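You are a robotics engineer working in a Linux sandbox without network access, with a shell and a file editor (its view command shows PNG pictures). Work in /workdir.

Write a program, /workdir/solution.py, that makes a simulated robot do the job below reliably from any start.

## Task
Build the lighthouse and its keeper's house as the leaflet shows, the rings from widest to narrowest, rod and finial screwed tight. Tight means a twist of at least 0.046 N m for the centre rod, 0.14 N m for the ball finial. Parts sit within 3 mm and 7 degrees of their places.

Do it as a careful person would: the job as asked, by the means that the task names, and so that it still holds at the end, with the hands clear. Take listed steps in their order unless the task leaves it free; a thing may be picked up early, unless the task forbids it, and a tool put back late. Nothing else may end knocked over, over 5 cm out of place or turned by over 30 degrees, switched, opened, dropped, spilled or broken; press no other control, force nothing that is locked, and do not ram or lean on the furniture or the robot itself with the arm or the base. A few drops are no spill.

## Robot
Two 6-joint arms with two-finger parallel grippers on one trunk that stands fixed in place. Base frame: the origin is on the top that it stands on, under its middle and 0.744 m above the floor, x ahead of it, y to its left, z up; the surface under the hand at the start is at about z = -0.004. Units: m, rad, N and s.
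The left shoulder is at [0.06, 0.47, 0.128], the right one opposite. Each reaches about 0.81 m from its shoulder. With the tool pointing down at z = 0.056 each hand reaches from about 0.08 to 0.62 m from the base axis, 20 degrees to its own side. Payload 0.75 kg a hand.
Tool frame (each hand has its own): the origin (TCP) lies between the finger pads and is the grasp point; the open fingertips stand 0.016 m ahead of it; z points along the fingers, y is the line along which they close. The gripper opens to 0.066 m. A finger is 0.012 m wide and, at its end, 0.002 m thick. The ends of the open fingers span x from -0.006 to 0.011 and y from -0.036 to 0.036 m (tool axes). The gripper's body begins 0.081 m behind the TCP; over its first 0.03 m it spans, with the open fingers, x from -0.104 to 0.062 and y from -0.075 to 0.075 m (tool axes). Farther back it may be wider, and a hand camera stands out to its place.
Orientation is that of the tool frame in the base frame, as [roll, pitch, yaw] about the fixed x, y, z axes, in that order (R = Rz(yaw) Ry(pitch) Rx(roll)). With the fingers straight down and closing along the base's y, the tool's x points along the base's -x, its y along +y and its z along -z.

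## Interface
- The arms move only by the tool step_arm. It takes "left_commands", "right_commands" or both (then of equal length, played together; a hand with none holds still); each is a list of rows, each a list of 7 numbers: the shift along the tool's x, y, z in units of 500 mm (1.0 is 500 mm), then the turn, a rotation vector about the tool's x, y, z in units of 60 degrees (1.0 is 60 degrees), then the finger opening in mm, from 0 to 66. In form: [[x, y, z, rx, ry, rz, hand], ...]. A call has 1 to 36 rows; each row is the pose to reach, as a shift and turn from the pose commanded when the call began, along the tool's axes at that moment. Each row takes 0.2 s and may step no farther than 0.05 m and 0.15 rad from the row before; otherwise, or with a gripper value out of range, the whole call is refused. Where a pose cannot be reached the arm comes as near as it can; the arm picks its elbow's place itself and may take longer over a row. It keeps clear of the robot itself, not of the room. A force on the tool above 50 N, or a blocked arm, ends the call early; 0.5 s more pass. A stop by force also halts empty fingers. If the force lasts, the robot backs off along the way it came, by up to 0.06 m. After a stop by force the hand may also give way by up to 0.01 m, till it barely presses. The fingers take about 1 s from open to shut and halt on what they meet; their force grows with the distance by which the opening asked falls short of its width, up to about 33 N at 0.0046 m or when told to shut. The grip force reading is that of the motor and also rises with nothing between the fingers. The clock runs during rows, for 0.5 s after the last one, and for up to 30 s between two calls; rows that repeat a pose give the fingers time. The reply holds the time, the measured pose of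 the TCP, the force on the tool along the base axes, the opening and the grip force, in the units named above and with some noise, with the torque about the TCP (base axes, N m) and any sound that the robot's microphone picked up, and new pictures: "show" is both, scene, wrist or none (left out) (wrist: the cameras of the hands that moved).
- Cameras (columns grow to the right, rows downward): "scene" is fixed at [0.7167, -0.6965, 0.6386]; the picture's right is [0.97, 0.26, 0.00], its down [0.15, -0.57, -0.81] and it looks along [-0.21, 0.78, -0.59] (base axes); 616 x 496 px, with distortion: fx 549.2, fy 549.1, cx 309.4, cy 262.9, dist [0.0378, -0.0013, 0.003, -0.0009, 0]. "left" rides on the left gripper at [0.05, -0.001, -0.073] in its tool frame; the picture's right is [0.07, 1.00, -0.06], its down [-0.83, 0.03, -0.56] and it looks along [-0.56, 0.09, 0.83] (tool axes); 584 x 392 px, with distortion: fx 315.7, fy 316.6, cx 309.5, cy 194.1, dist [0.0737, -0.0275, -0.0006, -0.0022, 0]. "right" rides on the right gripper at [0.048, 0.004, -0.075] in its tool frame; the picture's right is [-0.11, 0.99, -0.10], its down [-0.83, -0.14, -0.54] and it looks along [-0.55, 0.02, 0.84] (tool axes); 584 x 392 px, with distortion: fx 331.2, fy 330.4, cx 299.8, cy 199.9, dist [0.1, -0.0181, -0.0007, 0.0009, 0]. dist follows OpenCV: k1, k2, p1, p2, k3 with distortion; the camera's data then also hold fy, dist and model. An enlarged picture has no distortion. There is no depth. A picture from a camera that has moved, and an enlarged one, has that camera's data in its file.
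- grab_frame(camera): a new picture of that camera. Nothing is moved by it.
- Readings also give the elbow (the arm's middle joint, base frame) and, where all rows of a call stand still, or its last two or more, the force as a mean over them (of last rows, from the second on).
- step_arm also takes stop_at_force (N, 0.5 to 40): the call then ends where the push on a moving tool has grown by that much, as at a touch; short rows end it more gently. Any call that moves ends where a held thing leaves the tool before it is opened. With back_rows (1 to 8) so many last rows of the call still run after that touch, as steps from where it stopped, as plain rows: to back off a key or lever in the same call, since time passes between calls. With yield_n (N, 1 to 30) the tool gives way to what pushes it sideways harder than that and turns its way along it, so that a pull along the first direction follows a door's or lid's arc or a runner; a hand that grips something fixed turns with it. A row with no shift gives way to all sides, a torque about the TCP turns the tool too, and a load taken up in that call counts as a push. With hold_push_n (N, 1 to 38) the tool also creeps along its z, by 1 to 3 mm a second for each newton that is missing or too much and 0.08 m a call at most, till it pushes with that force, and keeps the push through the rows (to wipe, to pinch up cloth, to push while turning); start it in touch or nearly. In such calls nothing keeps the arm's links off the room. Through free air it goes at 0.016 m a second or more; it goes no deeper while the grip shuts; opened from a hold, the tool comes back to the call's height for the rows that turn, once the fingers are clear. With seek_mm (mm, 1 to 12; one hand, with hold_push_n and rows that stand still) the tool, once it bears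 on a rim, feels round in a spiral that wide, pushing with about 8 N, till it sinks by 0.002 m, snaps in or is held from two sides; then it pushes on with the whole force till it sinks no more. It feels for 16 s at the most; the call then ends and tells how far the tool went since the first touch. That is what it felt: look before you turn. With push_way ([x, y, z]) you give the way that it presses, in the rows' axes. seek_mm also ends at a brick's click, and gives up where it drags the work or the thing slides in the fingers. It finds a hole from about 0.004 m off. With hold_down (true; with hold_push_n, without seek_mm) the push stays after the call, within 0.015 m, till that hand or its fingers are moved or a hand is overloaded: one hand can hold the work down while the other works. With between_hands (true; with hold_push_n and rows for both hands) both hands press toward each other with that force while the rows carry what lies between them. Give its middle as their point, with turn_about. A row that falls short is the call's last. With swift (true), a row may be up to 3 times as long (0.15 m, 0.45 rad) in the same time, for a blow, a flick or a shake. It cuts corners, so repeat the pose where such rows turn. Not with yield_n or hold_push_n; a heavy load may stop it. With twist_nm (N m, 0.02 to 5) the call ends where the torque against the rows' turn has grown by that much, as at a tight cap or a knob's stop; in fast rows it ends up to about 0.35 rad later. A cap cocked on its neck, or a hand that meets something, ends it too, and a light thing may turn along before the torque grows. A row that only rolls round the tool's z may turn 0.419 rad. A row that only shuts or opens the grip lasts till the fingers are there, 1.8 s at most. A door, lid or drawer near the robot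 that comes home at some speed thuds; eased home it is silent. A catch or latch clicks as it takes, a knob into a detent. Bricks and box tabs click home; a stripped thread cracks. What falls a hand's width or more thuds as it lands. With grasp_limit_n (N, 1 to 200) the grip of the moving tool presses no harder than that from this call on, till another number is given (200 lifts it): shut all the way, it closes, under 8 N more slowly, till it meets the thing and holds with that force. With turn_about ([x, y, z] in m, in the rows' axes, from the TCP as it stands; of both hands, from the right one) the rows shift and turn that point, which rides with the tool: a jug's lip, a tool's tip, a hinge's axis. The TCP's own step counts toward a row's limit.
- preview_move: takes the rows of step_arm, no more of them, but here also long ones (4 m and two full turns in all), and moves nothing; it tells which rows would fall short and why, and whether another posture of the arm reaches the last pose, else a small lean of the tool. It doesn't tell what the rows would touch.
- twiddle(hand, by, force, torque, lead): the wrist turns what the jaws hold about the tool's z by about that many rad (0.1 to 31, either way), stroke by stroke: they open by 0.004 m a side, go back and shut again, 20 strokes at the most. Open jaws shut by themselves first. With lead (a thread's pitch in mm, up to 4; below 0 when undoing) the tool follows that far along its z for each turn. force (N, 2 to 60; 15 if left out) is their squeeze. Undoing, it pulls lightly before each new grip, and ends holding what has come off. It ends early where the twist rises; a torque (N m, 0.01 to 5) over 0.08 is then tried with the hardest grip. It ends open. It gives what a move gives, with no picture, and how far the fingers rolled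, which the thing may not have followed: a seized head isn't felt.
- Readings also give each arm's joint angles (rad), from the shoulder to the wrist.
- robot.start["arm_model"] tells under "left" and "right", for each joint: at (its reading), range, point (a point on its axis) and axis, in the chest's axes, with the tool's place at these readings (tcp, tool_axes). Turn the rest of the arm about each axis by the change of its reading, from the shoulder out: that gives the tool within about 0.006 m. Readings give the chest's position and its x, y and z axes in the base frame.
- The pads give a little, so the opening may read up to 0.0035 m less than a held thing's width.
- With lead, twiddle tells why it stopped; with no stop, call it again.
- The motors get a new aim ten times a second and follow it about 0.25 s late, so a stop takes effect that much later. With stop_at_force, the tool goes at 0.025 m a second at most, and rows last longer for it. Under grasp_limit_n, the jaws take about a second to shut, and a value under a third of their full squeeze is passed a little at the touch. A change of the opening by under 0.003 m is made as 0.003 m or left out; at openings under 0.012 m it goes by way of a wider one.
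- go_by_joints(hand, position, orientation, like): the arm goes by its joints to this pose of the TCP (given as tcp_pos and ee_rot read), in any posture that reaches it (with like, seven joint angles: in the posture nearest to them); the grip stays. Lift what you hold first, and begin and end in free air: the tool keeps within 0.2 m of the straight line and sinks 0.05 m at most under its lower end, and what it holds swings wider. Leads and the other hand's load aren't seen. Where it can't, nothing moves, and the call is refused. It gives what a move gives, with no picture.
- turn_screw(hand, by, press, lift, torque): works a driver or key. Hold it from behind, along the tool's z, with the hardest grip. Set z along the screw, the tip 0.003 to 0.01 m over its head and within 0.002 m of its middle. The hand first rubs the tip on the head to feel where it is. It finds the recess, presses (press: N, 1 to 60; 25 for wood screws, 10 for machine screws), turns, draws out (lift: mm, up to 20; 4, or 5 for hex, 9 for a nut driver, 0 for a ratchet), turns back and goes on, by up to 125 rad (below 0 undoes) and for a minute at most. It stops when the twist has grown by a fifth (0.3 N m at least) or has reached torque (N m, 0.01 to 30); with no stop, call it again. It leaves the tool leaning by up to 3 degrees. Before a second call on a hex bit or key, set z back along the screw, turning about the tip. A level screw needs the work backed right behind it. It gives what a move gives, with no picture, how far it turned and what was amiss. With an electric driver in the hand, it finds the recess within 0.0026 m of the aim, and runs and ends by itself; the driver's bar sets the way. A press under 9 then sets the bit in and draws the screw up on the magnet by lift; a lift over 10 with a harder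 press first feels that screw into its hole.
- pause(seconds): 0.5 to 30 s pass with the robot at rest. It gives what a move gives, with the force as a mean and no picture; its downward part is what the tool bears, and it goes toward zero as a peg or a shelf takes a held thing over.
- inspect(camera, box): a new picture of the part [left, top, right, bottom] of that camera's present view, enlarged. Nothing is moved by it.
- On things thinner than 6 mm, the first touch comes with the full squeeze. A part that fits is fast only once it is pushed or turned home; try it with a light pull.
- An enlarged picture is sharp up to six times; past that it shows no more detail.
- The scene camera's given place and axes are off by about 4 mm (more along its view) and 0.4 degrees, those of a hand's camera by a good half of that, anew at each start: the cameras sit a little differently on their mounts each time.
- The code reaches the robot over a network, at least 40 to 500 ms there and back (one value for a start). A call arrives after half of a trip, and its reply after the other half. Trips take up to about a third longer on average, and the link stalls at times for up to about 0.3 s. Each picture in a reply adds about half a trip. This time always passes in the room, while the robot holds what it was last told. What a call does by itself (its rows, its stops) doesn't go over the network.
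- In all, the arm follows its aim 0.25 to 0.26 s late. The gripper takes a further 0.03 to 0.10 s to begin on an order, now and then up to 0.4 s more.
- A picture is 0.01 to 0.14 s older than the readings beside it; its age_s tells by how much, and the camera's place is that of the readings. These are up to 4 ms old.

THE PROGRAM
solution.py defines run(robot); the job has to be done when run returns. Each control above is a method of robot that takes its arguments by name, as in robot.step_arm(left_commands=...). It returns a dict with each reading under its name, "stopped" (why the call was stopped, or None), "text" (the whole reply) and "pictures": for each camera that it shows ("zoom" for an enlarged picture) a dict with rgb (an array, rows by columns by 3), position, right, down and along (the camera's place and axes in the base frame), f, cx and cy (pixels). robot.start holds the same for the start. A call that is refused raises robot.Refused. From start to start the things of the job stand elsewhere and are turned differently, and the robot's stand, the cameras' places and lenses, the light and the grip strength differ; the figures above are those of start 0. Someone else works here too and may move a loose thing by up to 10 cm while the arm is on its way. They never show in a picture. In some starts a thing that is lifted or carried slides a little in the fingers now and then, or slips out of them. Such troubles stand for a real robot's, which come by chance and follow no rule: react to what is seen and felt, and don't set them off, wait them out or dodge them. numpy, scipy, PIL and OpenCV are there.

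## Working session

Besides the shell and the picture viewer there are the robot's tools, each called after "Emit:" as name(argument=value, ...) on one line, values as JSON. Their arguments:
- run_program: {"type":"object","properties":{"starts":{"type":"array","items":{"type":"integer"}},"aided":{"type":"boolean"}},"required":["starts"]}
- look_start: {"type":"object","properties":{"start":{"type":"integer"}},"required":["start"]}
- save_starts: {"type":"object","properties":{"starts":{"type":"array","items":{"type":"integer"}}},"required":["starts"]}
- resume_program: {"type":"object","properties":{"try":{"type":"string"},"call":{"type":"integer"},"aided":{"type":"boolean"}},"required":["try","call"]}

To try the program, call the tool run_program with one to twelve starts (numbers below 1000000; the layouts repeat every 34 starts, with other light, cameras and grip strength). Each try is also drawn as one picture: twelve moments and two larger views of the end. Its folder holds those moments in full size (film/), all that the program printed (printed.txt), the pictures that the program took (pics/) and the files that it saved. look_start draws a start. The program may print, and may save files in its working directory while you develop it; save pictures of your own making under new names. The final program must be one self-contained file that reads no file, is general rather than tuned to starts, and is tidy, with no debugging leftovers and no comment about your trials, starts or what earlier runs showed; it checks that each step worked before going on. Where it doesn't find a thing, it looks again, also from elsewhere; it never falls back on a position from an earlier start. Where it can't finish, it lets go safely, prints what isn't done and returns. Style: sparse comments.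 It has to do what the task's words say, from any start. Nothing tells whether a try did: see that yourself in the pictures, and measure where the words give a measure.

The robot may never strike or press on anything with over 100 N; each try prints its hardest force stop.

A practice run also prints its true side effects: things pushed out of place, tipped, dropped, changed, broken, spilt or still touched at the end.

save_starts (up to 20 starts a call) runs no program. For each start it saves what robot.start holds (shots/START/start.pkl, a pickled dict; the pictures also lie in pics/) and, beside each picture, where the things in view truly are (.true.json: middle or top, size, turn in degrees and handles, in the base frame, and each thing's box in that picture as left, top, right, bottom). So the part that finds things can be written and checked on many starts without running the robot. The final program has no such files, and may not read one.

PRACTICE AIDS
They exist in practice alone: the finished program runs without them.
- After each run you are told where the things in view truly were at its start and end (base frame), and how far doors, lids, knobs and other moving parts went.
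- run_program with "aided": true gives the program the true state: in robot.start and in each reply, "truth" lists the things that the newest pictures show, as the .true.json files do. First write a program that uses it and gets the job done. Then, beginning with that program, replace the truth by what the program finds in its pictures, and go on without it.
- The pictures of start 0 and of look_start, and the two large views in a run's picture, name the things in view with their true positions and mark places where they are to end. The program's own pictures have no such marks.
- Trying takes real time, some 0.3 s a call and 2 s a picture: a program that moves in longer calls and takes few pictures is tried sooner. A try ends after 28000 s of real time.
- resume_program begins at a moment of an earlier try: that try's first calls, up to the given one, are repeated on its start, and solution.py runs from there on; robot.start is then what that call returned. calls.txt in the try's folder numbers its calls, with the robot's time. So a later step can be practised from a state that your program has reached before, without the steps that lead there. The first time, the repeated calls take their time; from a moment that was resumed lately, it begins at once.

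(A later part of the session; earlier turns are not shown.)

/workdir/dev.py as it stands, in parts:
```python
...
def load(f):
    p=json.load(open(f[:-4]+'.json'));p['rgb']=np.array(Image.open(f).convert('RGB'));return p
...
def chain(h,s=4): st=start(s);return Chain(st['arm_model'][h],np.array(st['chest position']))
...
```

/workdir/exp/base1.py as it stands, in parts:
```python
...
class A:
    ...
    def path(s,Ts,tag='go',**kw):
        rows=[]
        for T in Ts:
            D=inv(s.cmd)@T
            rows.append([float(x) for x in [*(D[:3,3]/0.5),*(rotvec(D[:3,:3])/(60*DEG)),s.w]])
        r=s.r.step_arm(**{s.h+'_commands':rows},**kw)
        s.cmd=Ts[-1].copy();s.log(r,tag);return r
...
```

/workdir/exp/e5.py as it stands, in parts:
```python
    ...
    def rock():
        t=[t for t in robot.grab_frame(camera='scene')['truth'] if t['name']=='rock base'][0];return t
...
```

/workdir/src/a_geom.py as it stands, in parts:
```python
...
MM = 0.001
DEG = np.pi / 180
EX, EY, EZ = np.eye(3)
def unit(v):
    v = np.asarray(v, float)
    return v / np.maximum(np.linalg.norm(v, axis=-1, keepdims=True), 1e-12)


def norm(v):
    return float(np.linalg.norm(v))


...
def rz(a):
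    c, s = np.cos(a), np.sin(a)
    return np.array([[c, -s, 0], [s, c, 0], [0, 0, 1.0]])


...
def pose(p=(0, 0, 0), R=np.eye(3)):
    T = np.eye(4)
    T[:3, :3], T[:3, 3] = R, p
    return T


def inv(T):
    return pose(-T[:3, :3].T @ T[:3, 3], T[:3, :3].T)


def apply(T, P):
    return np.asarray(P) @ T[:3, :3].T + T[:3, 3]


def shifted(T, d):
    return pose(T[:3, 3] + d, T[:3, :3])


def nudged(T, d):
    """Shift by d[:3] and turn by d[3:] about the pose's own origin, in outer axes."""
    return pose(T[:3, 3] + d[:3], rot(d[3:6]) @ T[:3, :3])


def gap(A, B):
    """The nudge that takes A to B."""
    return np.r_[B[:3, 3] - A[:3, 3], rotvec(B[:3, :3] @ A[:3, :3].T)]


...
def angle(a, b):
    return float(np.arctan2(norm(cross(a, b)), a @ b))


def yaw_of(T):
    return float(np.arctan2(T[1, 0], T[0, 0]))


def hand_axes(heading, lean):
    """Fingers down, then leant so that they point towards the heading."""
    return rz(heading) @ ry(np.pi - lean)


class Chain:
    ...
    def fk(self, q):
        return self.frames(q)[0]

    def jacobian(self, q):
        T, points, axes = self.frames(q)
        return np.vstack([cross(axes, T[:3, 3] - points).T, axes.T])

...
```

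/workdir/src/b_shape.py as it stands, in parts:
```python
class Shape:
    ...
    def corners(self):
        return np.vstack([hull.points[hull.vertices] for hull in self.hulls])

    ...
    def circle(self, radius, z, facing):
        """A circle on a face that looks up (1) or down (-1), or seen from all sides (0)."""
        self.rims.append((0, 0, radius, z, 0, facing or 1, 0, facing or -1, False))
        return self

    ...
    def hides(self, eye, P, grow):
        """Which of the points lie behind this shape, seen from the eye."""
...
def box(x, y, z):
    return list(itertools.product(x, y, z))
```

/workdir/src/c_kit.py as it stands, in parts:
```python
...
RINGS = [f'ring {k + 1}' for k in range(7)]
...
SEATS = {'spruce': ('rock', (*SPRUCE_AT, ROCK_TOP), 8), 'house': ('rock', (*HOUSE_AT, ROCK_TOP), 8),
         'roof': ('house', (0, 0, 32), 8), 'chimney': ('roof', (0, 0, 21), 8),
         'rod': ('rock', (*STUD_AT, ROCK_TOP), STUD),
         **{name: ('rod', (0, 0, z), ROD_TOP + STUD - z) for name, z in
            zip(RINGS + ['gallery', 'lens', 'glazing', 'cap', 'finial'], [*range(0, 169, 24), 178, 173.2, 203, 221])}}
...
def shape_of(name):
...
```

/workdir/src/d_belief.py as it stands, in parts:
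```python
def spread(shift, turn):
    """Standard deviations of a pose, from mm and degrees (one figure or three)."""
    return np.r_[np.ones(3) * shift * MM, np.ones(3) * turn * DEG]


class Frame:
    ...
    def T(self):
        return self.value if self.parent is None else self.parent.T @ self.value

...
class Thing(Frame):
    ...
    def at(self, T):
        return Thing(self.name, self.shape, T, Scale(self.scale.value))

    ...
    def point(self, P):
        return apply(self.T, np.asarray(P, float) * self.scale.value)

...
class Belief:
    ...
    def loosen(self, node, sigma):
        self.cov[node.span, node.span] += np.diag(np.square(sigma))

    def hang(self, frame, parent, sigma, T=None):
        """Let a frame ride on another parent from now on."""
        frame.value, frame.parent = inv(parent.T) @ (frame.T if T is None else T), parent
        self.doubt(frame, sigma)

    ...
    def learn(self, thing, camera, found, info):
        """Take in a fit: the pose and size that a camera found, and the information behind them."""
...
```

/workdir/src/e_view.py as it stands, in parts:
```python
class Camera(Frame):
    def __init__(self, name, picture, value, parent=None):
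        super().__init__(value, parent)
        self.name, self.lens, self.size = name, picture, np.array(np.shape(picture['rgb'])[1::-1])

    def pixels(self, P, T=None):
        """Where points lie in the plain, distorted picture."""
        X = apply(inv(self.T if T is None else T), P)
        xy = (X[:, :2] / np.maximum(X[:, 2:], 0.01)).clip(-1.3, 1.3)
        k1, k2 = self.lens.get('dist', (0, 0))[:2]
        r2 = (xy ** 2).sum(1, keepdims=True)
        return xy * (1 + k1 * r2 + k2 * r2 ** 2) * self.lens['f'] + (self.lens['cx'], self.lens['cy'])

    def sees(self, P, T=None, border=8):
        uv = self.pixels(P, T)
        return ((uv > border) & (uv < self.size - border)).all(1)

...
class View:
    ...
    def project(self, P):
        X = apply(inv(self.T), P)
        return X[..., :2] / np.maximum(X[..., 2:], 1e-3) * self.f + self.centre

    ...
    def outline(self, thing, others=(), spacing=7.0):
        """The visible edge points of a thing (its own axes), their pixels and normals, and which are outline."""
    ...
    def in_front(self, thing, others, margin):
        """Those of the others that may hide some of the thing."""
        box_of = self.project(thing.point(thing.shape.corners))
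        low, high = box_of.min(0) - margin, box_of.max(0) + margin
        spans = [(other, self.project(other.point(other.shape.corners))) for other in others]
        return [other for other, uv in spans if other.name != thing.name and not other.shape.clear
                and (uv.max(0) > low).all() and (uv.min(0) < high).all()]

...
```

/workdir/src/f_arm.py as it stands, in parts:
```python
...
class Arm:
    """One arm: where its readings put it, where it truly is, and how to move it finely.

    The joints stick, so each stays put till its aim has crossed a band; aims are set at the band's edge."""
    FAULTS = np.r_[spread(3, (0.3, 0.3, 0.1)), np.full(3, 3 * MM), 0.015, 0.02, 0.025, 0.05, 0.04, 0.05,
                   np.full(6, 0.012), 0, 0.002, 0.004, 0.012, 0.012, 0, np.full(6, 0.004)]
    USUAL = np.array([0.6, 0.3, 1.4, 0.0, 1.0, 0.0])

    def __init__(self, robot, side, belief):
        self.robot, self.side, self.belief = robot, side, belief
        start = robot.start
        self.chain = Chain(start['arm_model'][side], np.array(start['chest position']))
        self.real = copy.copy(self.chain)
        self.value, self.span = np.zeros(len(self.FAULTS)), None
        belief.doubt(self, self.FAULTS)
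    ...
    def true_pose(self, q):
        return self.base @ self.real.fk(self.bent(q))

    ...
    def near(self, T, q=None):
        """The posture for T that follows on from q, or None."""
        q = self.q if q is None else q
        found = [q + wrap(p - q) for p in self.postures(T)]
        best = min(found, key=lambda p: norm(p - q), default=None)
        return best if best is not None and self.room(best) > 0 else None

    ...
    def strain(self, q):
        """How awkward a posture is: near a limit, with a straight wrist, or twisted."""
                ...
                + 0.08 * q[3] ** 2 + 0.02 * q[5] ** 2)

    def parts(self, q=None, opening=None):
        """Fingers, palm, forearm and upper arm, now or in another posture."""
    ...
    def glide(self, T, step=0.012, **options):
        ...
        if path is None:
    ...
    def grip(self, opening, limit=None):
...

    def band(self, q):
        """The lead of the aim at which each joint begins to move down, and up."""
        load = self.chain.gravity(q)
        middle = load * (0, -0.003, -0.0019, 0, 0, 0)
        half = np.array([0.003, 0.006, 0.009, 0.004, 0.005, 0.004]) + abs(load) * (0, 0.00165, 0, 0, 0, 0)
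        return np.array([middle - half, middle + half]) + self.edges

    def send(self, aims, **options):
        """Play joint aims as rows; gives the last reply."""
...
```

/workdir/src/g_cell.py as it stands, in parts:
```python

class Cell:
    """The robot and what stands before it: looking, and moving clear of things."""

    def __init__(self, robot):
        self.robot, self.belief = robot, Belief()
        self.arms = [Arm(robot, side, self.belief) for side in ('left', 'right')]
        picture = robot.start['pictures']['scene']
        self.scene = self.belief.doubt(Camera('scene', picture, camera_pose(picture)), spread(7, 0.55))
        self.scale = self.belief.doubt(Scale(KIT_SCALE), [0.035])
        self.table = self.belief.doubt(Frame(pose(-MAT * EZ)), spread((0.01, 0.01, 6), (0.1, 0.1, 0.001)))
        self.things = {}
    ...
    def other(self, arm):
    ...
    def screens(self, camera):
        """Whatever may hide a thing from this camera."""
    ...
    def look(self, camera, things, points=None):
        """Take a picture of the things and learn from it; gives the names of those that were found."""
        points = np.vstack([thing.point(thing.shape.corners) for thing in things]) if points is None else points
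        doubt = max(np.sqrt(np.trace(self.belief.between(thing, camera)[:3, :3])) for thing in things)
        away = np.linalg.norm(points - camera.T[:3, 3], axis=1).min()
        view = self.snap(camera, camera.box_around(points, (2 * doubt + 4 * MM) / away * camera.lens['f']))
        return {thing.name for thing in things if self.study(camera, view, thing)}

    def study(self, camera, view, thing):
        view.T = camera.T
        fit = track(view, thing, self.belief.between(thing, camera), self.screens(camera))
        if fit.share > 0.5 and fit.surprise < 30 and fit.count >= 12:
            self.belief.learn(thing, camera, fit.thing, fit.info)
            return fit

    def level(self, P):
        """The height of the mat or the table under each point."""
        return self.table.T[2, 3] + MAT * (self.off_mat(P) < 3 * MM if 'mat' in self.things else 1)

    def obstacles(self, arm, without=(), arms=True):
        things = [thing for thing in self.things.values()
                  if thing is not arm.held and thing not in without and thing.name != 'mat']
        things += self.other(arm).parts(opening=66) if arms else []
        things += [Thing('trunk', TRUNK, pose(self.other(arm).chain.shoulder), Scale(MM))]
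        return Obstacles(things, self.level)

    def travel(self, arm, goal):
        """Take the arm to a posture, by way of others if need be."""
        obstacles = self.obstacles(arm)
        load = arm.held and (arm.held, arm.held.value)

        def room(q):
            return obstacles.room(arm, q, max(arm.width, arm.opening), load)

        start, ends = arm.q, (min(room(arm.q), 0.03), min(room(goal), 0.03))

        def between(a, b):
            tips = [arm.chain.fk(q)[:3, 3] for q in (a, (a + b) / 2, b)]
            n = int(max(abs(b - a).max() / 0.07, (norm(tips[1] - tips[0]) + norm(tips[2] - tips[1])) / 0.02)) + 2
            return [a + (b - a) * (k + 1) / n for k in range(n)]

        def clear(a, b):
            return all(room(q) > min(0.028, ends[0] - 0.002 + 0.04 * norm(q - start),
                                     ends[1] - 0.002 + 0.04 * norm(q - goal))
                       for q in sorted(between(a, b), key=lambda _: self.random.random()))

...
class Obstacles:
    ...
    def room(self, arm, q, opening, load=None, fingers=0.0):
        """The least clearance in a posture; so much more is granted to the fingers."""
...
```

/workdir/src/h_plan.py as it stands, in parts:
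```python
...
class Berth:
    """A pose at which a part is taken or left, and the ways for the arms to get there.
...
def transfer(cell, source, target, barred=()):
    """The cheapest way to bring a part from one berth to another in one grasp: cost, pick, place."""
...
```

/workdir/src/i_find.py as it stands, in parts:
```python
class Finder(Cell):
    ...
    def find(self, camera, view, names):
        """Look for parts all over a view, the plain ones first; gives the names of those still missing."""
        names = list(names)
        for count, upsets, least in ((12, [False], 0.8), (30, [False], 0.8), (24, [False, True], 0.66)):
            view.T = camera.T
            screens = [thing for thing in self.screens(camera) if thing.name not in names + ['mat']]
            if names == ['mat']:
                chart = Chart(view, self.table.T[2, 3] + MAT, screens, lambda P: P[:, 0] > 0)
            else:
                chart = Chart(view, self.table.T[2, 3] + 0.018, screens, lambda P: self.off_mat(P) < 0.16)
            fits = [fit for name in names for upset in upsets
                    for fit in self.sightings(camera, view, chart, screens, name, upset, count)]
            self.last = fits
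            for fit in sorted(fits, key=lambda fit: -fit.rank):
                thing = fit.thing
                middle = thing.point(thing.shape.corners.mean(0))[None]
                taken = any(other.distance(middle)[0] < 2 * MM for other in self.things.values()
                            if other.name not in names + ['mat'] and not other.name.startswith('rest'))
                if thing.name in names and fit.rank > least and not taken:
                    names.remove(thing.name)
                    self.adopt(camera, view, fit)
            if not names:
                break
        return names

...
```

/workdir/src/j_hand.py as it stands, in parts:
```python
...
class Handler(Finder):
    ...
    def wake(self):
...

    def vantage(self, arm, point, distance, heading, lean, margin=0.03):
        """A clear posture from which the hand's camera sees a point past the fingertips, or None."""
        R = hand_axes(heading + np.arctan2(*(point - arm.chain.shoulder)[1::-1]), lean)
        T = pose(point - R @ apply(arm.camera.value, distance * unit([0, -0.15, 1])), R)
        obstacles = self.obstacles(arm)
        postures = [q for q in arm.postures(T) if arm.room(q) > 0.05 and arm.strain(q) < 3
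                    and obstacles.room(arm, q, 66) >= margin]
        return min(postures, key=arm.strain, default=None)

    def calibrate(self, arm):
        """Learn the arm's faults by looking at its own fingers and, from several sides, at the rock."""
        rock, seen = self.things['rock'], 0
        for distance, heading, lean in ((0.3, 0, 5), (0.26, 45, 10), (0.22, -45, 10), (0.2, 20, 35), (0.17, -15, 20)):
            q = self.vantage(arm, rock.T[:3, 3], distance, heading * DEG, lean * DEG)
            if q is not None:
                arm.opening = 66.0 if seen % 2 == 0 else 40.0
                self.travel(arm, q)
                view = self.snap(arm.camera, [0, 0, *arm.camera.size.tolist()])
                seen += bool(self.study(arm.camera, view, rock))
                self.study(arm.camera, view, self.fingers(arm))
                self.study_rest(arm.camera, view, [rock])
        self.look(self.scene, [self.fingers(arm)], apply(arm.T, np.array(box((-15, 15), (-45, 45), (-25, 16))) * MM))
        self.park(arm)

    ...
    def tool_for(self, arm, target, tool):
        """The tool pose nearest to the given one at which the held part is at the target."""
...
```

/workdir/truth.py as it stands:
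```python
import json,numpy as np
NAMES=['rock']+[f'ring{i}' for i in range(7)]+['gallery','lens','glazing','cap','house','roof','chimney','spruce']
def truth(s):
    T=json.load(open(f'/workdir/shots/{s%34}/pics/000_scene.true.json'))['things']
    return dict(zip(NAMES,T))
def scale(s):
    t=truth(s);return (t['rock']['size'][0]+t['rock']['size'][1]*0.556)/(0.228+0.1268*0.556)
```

View /workdir/v/m.png

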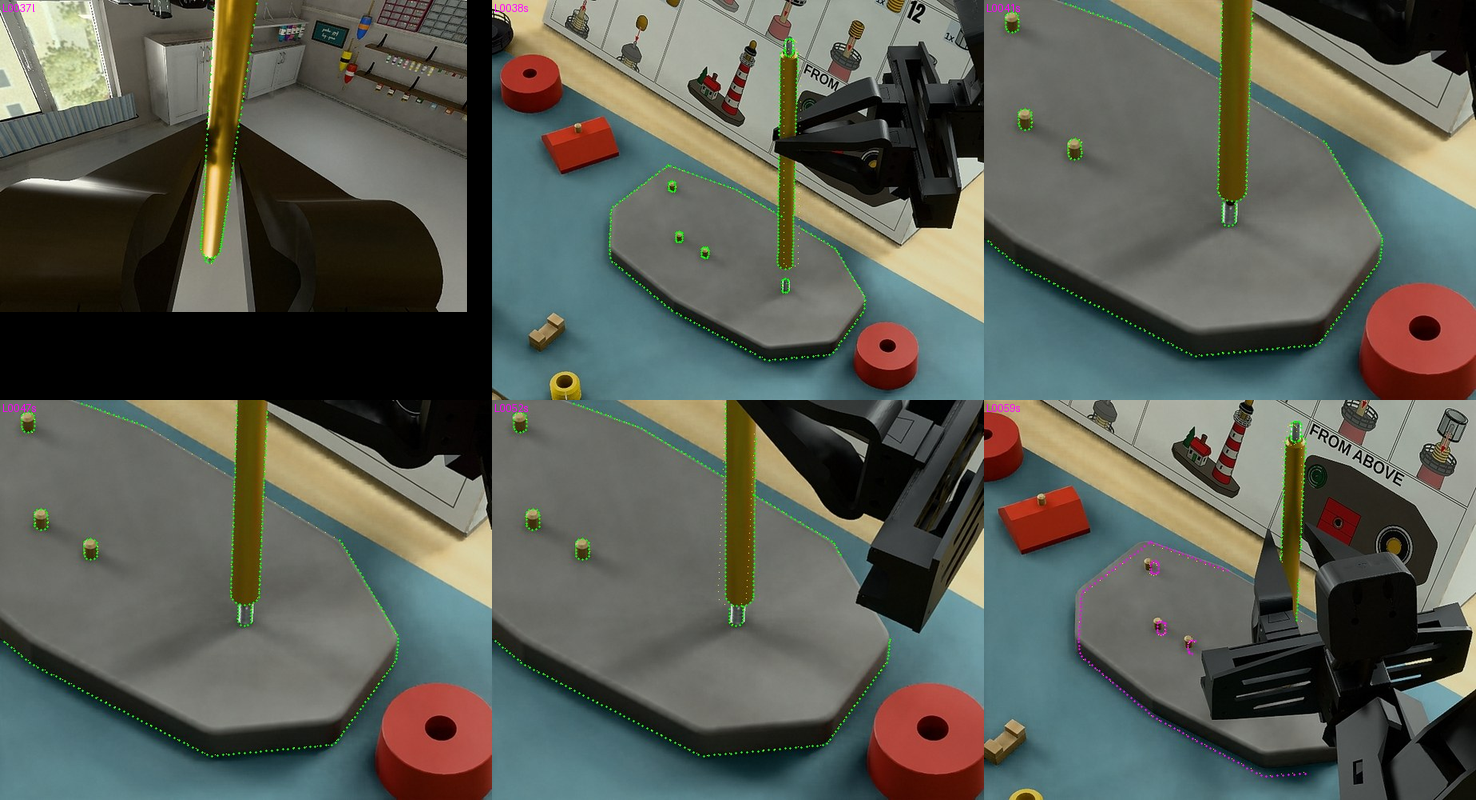

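View /workdir/runs/016_start68/film.png

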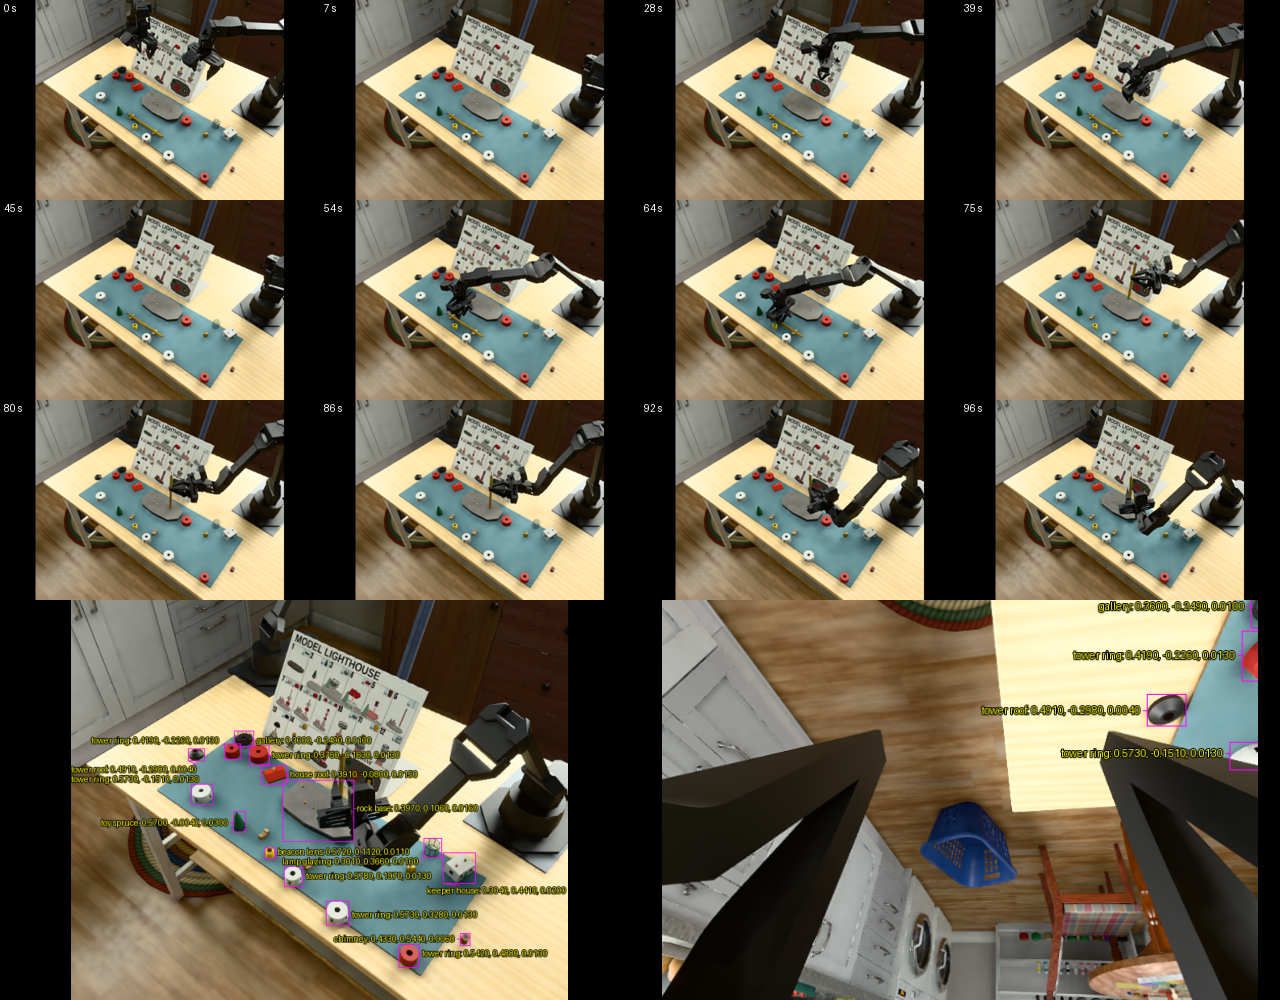

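```bash
cd /workdir && cat > t11.py <<'E'
from dev import *
d=pickle.load(open('runs/016_start72/log.pkl','rb'))['sent']
import matplotlib; matplotlib.use('Agg')
E
python3 -c "import matplotlib" ; cat > t11.py <<'E'
from dev import *
d=pickle.load(open('runs/016_start72/log.pkl','rb'))['sent']
im=np.full((600,1500,3),255,np.uint8)
for r,(side,a,b) in enumerate((('right',30,69),('left',76,115))):
    ch=chain(side);S=[e for e in d if e[1]==side and a<=e[0]<=b]
    L=np.array([e[2]-e[3] for e in S]);tau=np.array([-ch.jacobian(e[3]).T@e[4] for e in S])
    print(side,len(S),'F',np.mean([e[4] for e in S],0),np.std([e[4] for e in S],0),'q',S[0][3])
    for j in range(6):
        p=np.polyfit(L[:,j],tau[:,j],1);print(' ',j,'kp %.1f off %.3f res %.3f  lead sd %.4f  q sd %.4f'%(p[0],p[1],np.std(tau[:,j]-np.polyval(p,L[:,j])),L[:,j].std(),np.std([e[3][j] for e in S])))
E
python3 t11.py
```

```text
right 40 F [ 0.59  0.71 20.67  0.03 -0.03  0.01] [7.58 4.15 3.42 0.18 0.27 0.24] q [-0.01  0.48  1.79  0.88  0.55 -1.43]
  0 kp 173.2 off 0.319 res 0.650  lead sd 0.0124  q sd 0.0034
  1 kp 160.8 off 5.442 res 1.188  lead sd 0.0068  q sd 0.0024
  2 kp 389.8 off 1.829 res 1.477  lead sd 0.0055  q sd 0.0033
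  3 kp 43.7 off -0.593 res 0.290  lead sd 0.0073  q sd 0.0140
  4 kp 101.1 off 0.065 res 0.951  lead sd 0.0094  q sd 0.0076
  5 kp 6.4 off 0.008 res 0.104  lead sd 0.0057  q sd 0.0125
left 40 F [ 0.96 -0.45 14.67  0.14 -0.01 -0.04] [9.05 3.88 3.1  0.14 0.41 0.07] q [ 0.34  0.69  1.27  0.17  0.85 -0.19]
  0 kp 151.5 off -0.050 res 0.489  lead sd 0.0089  q sd 0.0044
  1 kp 101.1 off 6.705 res 1.951  lead sd 0.0063  q sd 0.0028
  2 kp 433.5 off 2.115 res 1.911  lead sd 0.0059  q sd 0.0046
  3 kp 46.6 off -0.148 res 0.268  lead sd 0.0082  q sd 0.0136
  4 kp 52.0 off 0.812 res 1.748  lead sd 0.0098  q sd 0.0083
  5 kp 8.6 off 0.078 res 0.091  lead sd 0.0044  q sd 0.0113Traceback (most recent call last):
  File "<string>", line 1, in <module>
    import matplotlib
ModuleNotFoundError: No module named 'matplotlib'
```

```bash
cd /workdir && cat > t11.py <<'E'
from dev import *
d=pickle.load(open('runs/016_start72/log.pkl','rb'))['sent']
for r,(side,a,b) in enumerate((('right',30,69),('left',76,115))):
    ch=chain(side);S=[e for e in d if e[1]==side and a<=e[0]<=b]
    A=np.array([e[2] for e in S]);A=A-A.mean(0);Q=np.array([e[3] for e in S]);Q=Q-Q.mean(0)
    tau=np.array([-ch.jacobian(e[3]).T@e[4] for e in S]);tm=tau.mean(0);tau=tau-tm
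    L=A-Q;Lh=A@np.linalg.lstsq(A,L,rcond=None)[0]
    print(side,'mean tau',tm,'mean lead',1000*np.mean([e[2]-e[3] for e in S],0))
    for j in range(6):
        k=Lh[:,j]@tau[:,j]/(Lh[:,j]@L[:,j]);res=tau[:,j]-k*L[:,j]
        print(' ',j,'kp %.1f +- %.1f res %.3f (%.1f mrad)'%(k,res.std()/norm(Lh[:,j]),res.std(),res.std()/k*1000), np.linalg.lstsq(A,tau[:,j],rcond=None)[0])
E
python3 t11.py; sed -n 1,12p runs/016_start72/calls.txt | cut -c1-300
```

```text
right mean tau [-0.33 10.66  6.83 -1.36  0.35  0.01] mean lead [ -3.74  32.47  12.82 -17.59   2.86  -0.15]
  0 kp 176.5 +- 8.4 res 0.651 (3.7 mrad) [157.78  -5.38  75.74  21.49  17.92  -3.72]
  1 kp 184.8 +- 29.3 res 1.199 (6.5 mrad) [  7.12 163.91 166.09 -12.32 -39.57   3.5 ]
  2 kp 446.7 +- 49.7 res 1.510 (3.4 mrad) [  2.39  60.78 331.61  -9.39  24.69  20.97]
  3 kp 68.4 +- 11.0 res 0.341 (5.0 mrad) [ 19.66 -12.3  -49.66   7.22  -3.35  -1.17]
  4 kp 109.1 +- 18.9 res 0.954 (8.7 mrad) [ 40.12 -16.08 115.97   1.9   40.3    8.42]
  5 kp 2.7 +- 4.8 res 0.106 (39.8 mrad) [-1.75  0.9   0.52  2.38 -0.14  2.49]
left mean tau [-0.08  8.56  5.29 -0.2   1.07  0.08] mean lead [-0.18 18.31  7.32 -1.15  4.97  0.27]
  0 kp 156.2 +- 8.9 res 0.491 (3.1 mrad) [120.98 -21.98  18.62  32.41  -7.12  14.13]
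  1 kp 129.5 +- 53.3 res 1.960 (15.1 mrad) [  4.28 143.56 264.83   3.62 -26.56  16.62]
  2 kp 552.0 +- 71.6 res 2.034 (3.7 mrad) [ -4.19  10.61 404.76  11.8   -3.99  28.94]
  3 kp 58.9 +- 6.6 res 0.287 (4.9 mrad) [37.33 -4.43 -9.56 12.66 -0.16  4.68]
  4 kp 61.1 +- 34.3 res 1.750 (28.6 mrad) [  1.04 -43.21 209.6   10.22  17.31  13.25]
  5 kp 21.1 +- 7.0 res 0.106 (5.0 mrad) [2.41 0.59 2.15 3.58 0.94 2.34]
1 1.1 s go_by_joints
2 2.3 s go_by_joints
3 4.5 s go_by_joints
4 6.7 s go_by_joints
5 6.8 s inspect
6 6.9 s inspect
7 7.1 s inspect
8 7.2 s inspect
9 7.4 s inspect
10 7.6 s inspect
11 7.7 s inspect
12 8.1 s inspect
```

```bash
cd /workdir && cat > t11.py <<'E'
from dev import *
d=pickle.load(open('runs/016_start72/log.pkl','rb'))['sent']
for r,(side,a,b) in enumerate((('right',30,69),('left',76,115))):
    ch=chain(side);S=[e for e in d if e[1]==side and a<=e[0]<=b]
    tip=lambda q:ch.fk(q)@pose((0,0,.016))
    p=tip(S[0][3])[:3,3]-ch.shoulder;R=rz(np.arctan2(p[1],p[0]));B=block_diag(R,R)
    D=np.array([gap(tip(e[3]),tip(e[2]))@B for e in S])*1000;F=-np.array([e[4][:3]@R for e in S]);X=np.array([gap(tip(S[0][3]),tip(e[3]))@B for e in S])*1000
    print(side,'mean lead',D.mean(0),'F',F.mean(0))
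    for nm,M in(('pos',D[:,:3]),('all',D)):
        A=np.c_[M,np.ones(len(D))];K=np.linalg.lstsq(A,F,rcond=None)[0];print(K.T,'res',(F-A@K).std(0))
    if r==1:
        for k in range(14): print(D[k],X[k],F[k],(S[k][2]-S[k][3])*1000)
E
python3 t11.py
```

```text
right mean lead [-10.8   -1.03 -21.88  -3.85  48.46   9.58] F [ -0.7   -0.61 -20.67]
[[ 2.83  0.21 -1.05  7.09]
 [ 0.05  0.56 -0.07 -1.01]
 [-0.86 -0.03  1.03 -7.36]] res [3.79 1.54 1.69]
[[ 3.44 -0.52 -1.46  0.18 -0.06  0.41  3.69]
 [-0.45  0.93  0.02 -0.15 -0.06 -0.17 -0.03]
 [-0.18 -0.37  1.06  0.15  0.15  0.14 -7.9 ]] res [3.41 1.28 1.32]
left mean lead [ -5.83  -0.06 -13.45  -0.64  30.61  -0.75] F [ -1.07   0.05 -14.67]
[[ 2.39 -0.15 -0.8   2.08]
 [ 0.    0.39 -0.04 -0.43]
 [-0.56  0.02  0.8  -7.17]] res [7.76 0.79 1.9 ]
[[ 8.33  0.21  0.46  0.08  1.7  -0.2   1.54]
 [ 0.57  0.47  0.07 -0.01  0.16 -0.06 -0.52]
 [ 1.09  0.09  1.15  0.02  0.47 -0.01 -7.25]] res [5.55 0.58 1.18]
[-1.63  7.69 -8.    6.88 11.04 10.73] [0. 0. 0. 0. 0. 0.] [ -1.15   3.31 -13.8 ] [-10.72  12.42   2.44  -8.76  -4.61   2.9 ]
[ -9.13   2.46 -10.66   3.24  36.21  -5.03] [-0.13  0.08 -0.    1.88 -0.08 -1.33] [-14.92   0.78 -10.5 ] [-4.31  6.6  17.21 -4.3  13.11 -6.03]
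[ -1.95   2.21 -12.43   9.    13.61  -1.06] [ 1.1   0.22 -0.09 11.05 -5.51 -9.95] [  2.19   0.47 -16.3 ] [ -0.82  19.35   4.74  -9.88 -11.07   0.47]
[ -6.21   2.39 -11.87   2.94  28.99   3.08] [ 1.26  0.48  0.25 -6.85 -6.74 -0.37] [ -2.19   1.91 -12.7 ] [-3.1  13.15 10.93 -6.3   4.34  3.36]
[ -4.56 -11.59  -5.44  -6.47  24.43 -15.39] [-0.91 -0.87  0.49 -6.49  3.24  3.66] [ 0.84 -4.41 -8.5 ] [18.    7.21  0.86  3.42 16.29  4.16]
[ -4.18   5.57 -10.95   6.53  20.51   6.33] [ -0.77  -0.78   0.4  -11.19   3.41   0.99] [ -3.62   1.97 -14.3 ] [-7.41 13.7   8.47 -8.8  -2.34  2.11]
[ -3.9   -5.74 -12.66  -5.3   25.37  -7.32] [ -1.24  -1.82  -0.37  36.07   2.8  -31.34] [ 17.08  -1.3  -13.4 ] [ 8.17 20.51  1.8   5.03  3.31 -0.75]
[ -5.86  -5.76 -12.49 -16.02  34.05   1.23] [-1.29 -1.02  0.04  2.21  9.93 13.66] [ 10.61  -2.12 -11.5 ] [ 5.08 18.64  3.69 14.21 12.14  2.74]
[ -4.12   0.45 -13.11   3.54  22.66   0.41] [ 2.46 -0.85 -0.09 21.34 -7.87  4.79] [ 10.57  -0.73 -14.4 ] [ 0.6  18.27  7.36 -5.56 -3.43  2.95]
[ -6.17  -4.73 -17.62  -8.42  32.35  -3.19] [  2.77  -0.97   0.14   9.85 -11.44  -6.25] [  6.43  -2.22 -17.6 ] [ 5.46 24.16 11.28  8.55 -2.63 -1.61]
[-10.33   4.78 -15.31   1.53  45.44  11.27] [ 2.75 -0.47  0.24  4.35 -9.18  1.7 ] [-10.18   1.87 -13.2 ] [-7.29 13.83 18.28 -8.02 12.25  9.46]
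[-11.09  -6.61 -16.09  -5.18  47.2   -8.89] [  1.62  -1.44  -0.31  32.58  -7.71 -14.16] [-22.26  -3.97 -16.8 ] [ 9.56 14.25 20.61  3.19 12.48  0.94]
[ -7.05  -5.35  -9.94 -11.72  32.41  -1.23] [-0.24 -2.15  0.19 -3.66  3.13  7.66] [ -1.17  -1.89 -10.2 ] [ 5.56  9.8  10.91  9.58 11.98  2.63]
[-5.83 11.76 -7.24 15.72 25.57  3.08] [ -3.57  -0.27  -0.21  12.14  16.44 -14.07] [ 0.1   4.48 -8.2 ] [-16.26   6.71   6.51 -17.52  12.2   -5.08]
```

```bash
cd /workdir
python3 - <<'E'
import re
p='src/g_cell.py';s=open(p).read()
old=s[s.index("    def study(self"):s.index("    def level(self")]
new='''    def study(self, camera, view, thing):
        """Fit a thing where it is expected or, if that fits badly, as if it had been nudged."""
        view.T, screens = camera.T, self.screens(camera)
        fit = track(view, thing, self.belief.between(thing, camera), screens)
        loose = thing
        while isinstance(loose.parent, Thing):
            loose = loose.parent
        if fit.merit < 0.75 and fit.count >= 12 and loose.span is not None:
            sure = self.belief.cov.copy()
            self.belief.loosen(loose, spread((7, 7, 0), (0, 0, 5)) if loose.parent is self.table else IN_HAND)
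            second = track(view, thing, self.belief.between(thing, camera), screens)
            if second.merit > max(fit.merit + 0.15, 0.62) and second.count >= 20:
                fit = second
            else:
                self.belief.cov = sure
        if fit.share > 0.5 and fit.surprise < 30 and fit.count >= 12:
            self.belief.learn(thing, camera, fit.thing, fit.info)
            return fit

    def sight(self, camera, points, things, T=None):
        """The share of the points that nothing but the things themselves hides from a camera."""
        T = camera.T if T is None else T
        free = camera.sees(points, T)
        for screen in self.screens(camera):
            if screen not in things and screen.name != 'mat' and free.any():
                if screen.name.startswith(camera.name):
                    screen = screen.at(T @ inv(camera.value))
                free &= ~screen.hides(T[:3, 3], points + unit(T[:3, 3] - points) * 4 * MM, 0)
        return free.mean()

    def regard(self, things, points):
        """Look at some things with each camera that has the points in sight; gives the names found."""
        cameras = sorted([self.scene] + [arm.camera for arm in self.arms], key=lambda c: -norm(c.T[:3, 3] - points[0]))
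        return {name for camera in cameras if self.sight(camera, points, things) > 0.3
                for name in self.look(camera, things, points)}

'''
s=s.replace(old,new).replace('''

class Cell:''','''

IN_HAND = spread((3, 0.3, 3), (1, 7, 1))


class Cell:''')
open(p,'w').write(s)
p='src/f_arm.py';s=open(p).read()
s=s.replace('''    USUAL = np''','''    STIFFNESS = np.array([165.0, 210, 420, 60, 100, 20])
    USUAL = np''')
s=s.replace('''    def band(self''','''    def lean_on(self, force):
        """The lead of the aims that presses straight down with so many newtons."""
        return -force * self.chain.jacobian(self.q)[2] / self.STIFFNESS

    def press(self, force):
        """Press down for a moment."""
        rest, push = self.aim, self.lean_on(force)
        self.send([rest + share * push for share in (0.3, 0.6, 0.85, 1, 1, 1, 0.6, 0.2, 0)])

    def band(self''')
open(p,'w').write(s)
p='src/j_hand.py';s=open(p).read()
old=s[s.index("    def vantage(self"):s.index("    def calibrate(self")]
new='''    def vantage(self, arm, obstacles, point, distance, heading, lean):
        """A clear posture from which the hand's camera sees a point past the fingertips, or None."""
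        R = hand_axes(heading + np.arctan2(*(point - arm.chain.shoulder)[1::-1]), lean)
        T = pose(point - R @ apply(arm.camera.value, distance * unit([0, -0.15, 1])), R)
        postures = [q for q in arm.postures(T) if arm.room(q) > 0.05 and arm.strain(q) < 3
                    and obstacles.room(arm, q, 66) >= 0.03]
        return min(postures, key=arm.strain, default=None)

    def witness(self, arm, things, points):
        """Bring an idle hand to where its camera sees the points across the scene camera's line of sight."""
        middle, obstacles, options = points.mean(0), self.obstacles(arm), []
        for distance, heading, lean in itertools.product((0.3, 0.24, 0.38), (0, -25, 25, -50, 50), (25, 10, 40)):
            q = self.vantage(arm, obstacles, middle, distance, heading * DEG, lean * DEG)
            if q is not None:
                T = arm.true_pose(q) @ arm.camera.value
                across = np.sin(angle(T[:3, 3] - middle, self.scene.T[:3, 3] - middle))
                blocks = np.any([part.hides(self.scene.T[:3, 3], points, 10) for part in arm.parts(q, 66)], 0).mean()
                worth = 2 * self.sight(arm.camera, points, things, T) + min(across, 0.8) - blocks
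                options.append((worth - 0.05 * arm.strain(q) - 0.004 * len(options), q))
        if options:
            arm.opening = 66.0
            self.travel(arm, max(options, key=lambda option: option[0])[1])

'''
s=s.replace(old,new).replace("self.vantage(arm, rock.T","self.vantage(arm, self.obstacles(arm), rock.T")
open(p,'w').write(s)
E
cat > exp/hook.py <<'E'


import pickle, time, traceback, sys, os, types
np.set_printoptions(precision=1,suppress=True,linewidth=200)
LOG=None
def log(*a):
    global LOG
    LOG=LOG or open('log.txt','w');print(*a,file=LOG,flush=True)
TRUE={'rock base':'rock','gallery':'gallery','beacon lens':'lens','lamp glazing':'glazing','tower roof':'cap','keeper house':'house','house roof':'roof','chimney':'chimney','toy spruce':'spruce'}
class Tap:
    def __init__(s,robot): s.r=robot;s.start=robot.start;s.Refused=robot.Refused;s.log=[];s.truth={};s.n=0;s.clock=0;s.cell=None;s.eat(robot.start)
    def eat(s,r):
        for t in r.get('truth') or []:
            n=TRUE.get(t['name'])
            if t['name']=='tower ring' and s.cell: n=min(RINGS,key=lambda m:abs(2*shape_of(m).corners[:,0].max()*s.cell.scale.value-t['size'][0]))
            if n: s.truth[n]=t
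    def __getattr__(s,k):
        def f(**a):
            r=getattr(s.r,k)(**a);s.n+=1;s.eat(r);s.clock=r.get('clock',s.clock)
            if k not in('inspect','grab_frame'):
                s.last=r
                s.log.append((s.n,k,{x:y for x,y in r.items() if x not in('pictures','truth','text')}))
                extra=[l for l in r['text'].split('\n') if l.strip() and not l.startswith(('left_','right_','chest','clock'))]
                extra=[l for l in extra if 'joints allow' not in l and not l.startswith(('stops so far','stopped in'))]
                if r['stopped'] or extra: log(f'!   [{s.n} {k}]',r['stopped'] or '',' / '.join(extra)[:300])
            return r
        return f
def hooked(Base):
    class Dev(Base):
        def __init__(s,robot,ck=None):
            tap=Tap(robot)
            if ck:
                class U(pickle.Unpickler):
                    def persistent_load(u,i): return tap if i=='robot' else shape_of(i[1]) if i[0]=='shape' else globals()[i[1]]
                tap.n,tap.truth,d=U(open(ck,'rb')).load();s.__dict__.update(d)
            else: super().__init__(tap)
            tap.cell=s;s.view=None;s.t0=time.time()
        def save(s):
            s.flush();shapes={id(t.shape):n for n,t in s.things.items()}
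            class P(pickle.Pickler):
                def persistent_id(p,o):
                    if o is s.robot: return 'robot'
                    if id(o) in shapes: return ('shape',shapes[id(o)])
                    if isinstance(o,type) and globals().get(o.__name__) is o: return ('class',o.__name__)
            with open(f'ck{s.robot.n}.pkl','wb') as f: P(f).dump((s.robot.n,s.robot.truth,s.__dict__))
        def say(s,*a): log(f'#{s.robot.n} t{s.robot.clock:.0f} r{time.time()-s.t0:.0f}',*a)
        def flush(s):
            if s.view is not None: cv2.imwrite(s.file,s.im[...,::-1],[1,85])
            s.view=s.im=None
        def snap(s,camera,box):
            s.flush();s.view=v=super().snap(camera,box);s.im=v.rgb.copy();s.file=f'L{s.robot.n:04d}{camera.name[0]}.jpg';return v
        def err(s,t):
            tr=s.robot.truth.get(t.name)
            if tr is None: return ''
            c=t.shape.corners;top=max([c[:,2].max()]+[z+h for _,z,h in t.shape.wires])
            return f"err{(t.point((c.min(0)+(*c.max(0)[:2],top))/2)-tr['centre'])/MM} tilt {angle(t.T[:3,2],EZ)/DEG:.1f}/{tr.get('tilt',0)}"
        def study(s,camera,view,thing,*a,**k):
            global track
            t0=track;got=[]
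            def track(*a): got.append(t0(*a));return got[-1]
            view.T=camera.T;before=thing.at(thing.T)
            try: ok=super().study(camera,view,thing,*a,**k)
            finally: track=t0
            if not got: return ok
            f=ok or got[0]
            if view is s.view:
                oth=view.in_front(before,s.screens(camera),20)
                for t,col,sp in((before,(255,255,0),14),(f.thing,(0,255,0) if ok else (255,0,255),7)):
                    for u in view.outline(t,oth,sp)[1]: cv2.circle(s.im,(int(u[0]),int(u[1])),0 if sp>9 else 1,col,-1)
            if f.count: log(f'   {s.robot.n}{camera.name[0]} {thing.name:8s}{"" if ok else " NO"}{"" if f is got[0] else " MOVED"} sh{f.share:.2f} n{f.count} su{f.surprise:.0f} d{gap(before.T,f.thing.T)/spread(1,1)}',s.err(thing))
            return ok
        def finish(s):
            s.flush();pickle.dump(dict(log=s.robot.log),open('log.pkl','wb'))
    return Dev
E
python3 - <<'E'
p='/workdir/src/e_view.py';s=open(p).read()
s=s.replace("""        self.name, self.lens, self.size = name, picture, np.array(np.shape(picture['rgb'])[1::-1])
""","""        self.name, self.size = name, np.array(np.shape(picture['rgb'])[1::-1])
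        self.f, self.centre, self.dist = picture['f'], (picture['cx'], picture['cy']), picture.get('dist', (0, 0))
""").replace("k1, k2 = self.lens.get('dist', (0, 0))[:2]","k1, k2 = self.dist[:2]").replace("* self.lens['f'] + (self.lens['cx'], self.lens['cy'])","* self.f + self.centre")
open(p,'w').write(s)
p='/workdir/src/g_cell.py';s=open(p).read();s=s.replace("camera.lens['f']","camera.f");open(p,'w').write(s)
p='/workdir/src/i_find.py';s=open(p).read();s=s.replace("            self.last = fits\n","");open(p,'w').write(s)
E
cat > exp/e11.py <<'E'
def rod(c):
    n='rod';on,at,run=SEATS[n];t=c.things[n];base=c.things[on];run=run*c.scale.value
    cost,pick,place=transfer(c,Berth(c,t,t.T),Berth(c,t,base.place(*at),run+0.004,False,8))
    arm=pick.arm;c.say(n,arm.side,pick.grasp.lean/DEG,cost)
    c.pick(t,pick,200);c.say('picked width',arm.width,pick.grasp.width,arm.squeeze)
    tool=base.place(*at)@place.grasp.T
    c.travel(arm,arm.near(c.tool_for(arm,shifted(base.place(*at),(run+0.02)*EZ),tool),place.path[-2]))
    P=apply(base.place(*at),np.array(box((-30,0,30),(-30,0,30),(5,20,40)))*MM)
    c.belief.loosen(t,spread((2,0,2),(0,4,0)));c.look(arm.camera,[t]);c.look(c.scene,[base,t])
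    c.witness(c.other(arm),[base,t],P);c.look(c.other(arm).camera,[base,t])
    def foot(w=''): 
        c.regard([base,t],P)
        c.say(w,'miss',(t.T-base.place(*at))[:3,3]/MM,'tilt',t.T[:2,2]/DEG,'rock',base.T[:2,3]/MM,'%.1f'%(yaw_of(base.T)/DEG),c.robot.truth['rock']['yaw'],arm.force,'z %.1f'%(arm.reading[2,3]/MM))
    for h in (0.008,0.003,0.003,0.003):
        arm.glide(c.tool_for(arm,shifted(base.place(*at),(run+h)*EZ),tool),0.005);foot()
        if h<0.005 and norm((t.T-base.place(*at))[:2,3])<0.0007: break
    goal=c.tool_for(arm,shifted(base.place(*at),(run-0.005)*EZ),tool)
    arm.glide(goal,0.003);c.belief.loosen(t,spread(1,1));foot('down')
    for F in (3,8): arm.press(F);c.belief.loosen(t,spread(1,1));foot('press')
    c.save()
    arm.grip(20);arm.held=None;c.belief.hang(t,base,spread(1.5,2));foot('open');c.regard([base,t],t.point(t.shape.corners));foot()
    c.save()
def run(robot):
    c=hooked(Handler)(robot)
    try:
        c.say('missing',c.wake());c.save();rod(c)
    except Exception: log(traceback.format_exc())
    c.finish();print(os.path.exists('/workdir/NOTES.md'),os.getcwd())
E
./build.sh exp/hook.py exp/e11.py; python3 t10.py 4 5 6 7 2>&1 | cut -c1-260
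```

```text
4 31s spe:r30 hoe:l42 rof:r30 chy:l42 rod:r52 ri1:l42d91 ri2:r58 ri3:r42d45 ri4:l52d23(6) ri5:r42 ri6:r42 ri7:l42 gay:r42 les:l42 glg:l42 cap:r42 fil:l42
5 24s spe:r30 hoe:l30 rof:FAIL chy:l42 rod:l52 ri1:r42d93 ri2:r42d70 ri3:l42d46 ri4:l42d23 ri5:r42 ri6:r42 ri7:l42 gay:r42 les:l42 glg:l42 cap:r42 fil:r42
6 77s spe:r30 hoe:l30 rof:FAIL chy:l30 rod:FAIL ri1:r58d45 ri2:r42d67 ri3:r42d44 ri4:l30d22 ri5:r42 ri6:r42 ri7:l30 gay:r42 les:l30 glg:l30 cap:r42 fil:l30
7 87s spe:r30 hoe:l30 rof:r30 chy:l30 rod:FAIL ri1:r52d92 ri2:l42d69 ri3:r52d46 ri4:r52d23 ri5:r52 ri6:r52 ri7:l30 gay:r52 les:l30 glg:l30 cap:l30 fil:l30
```

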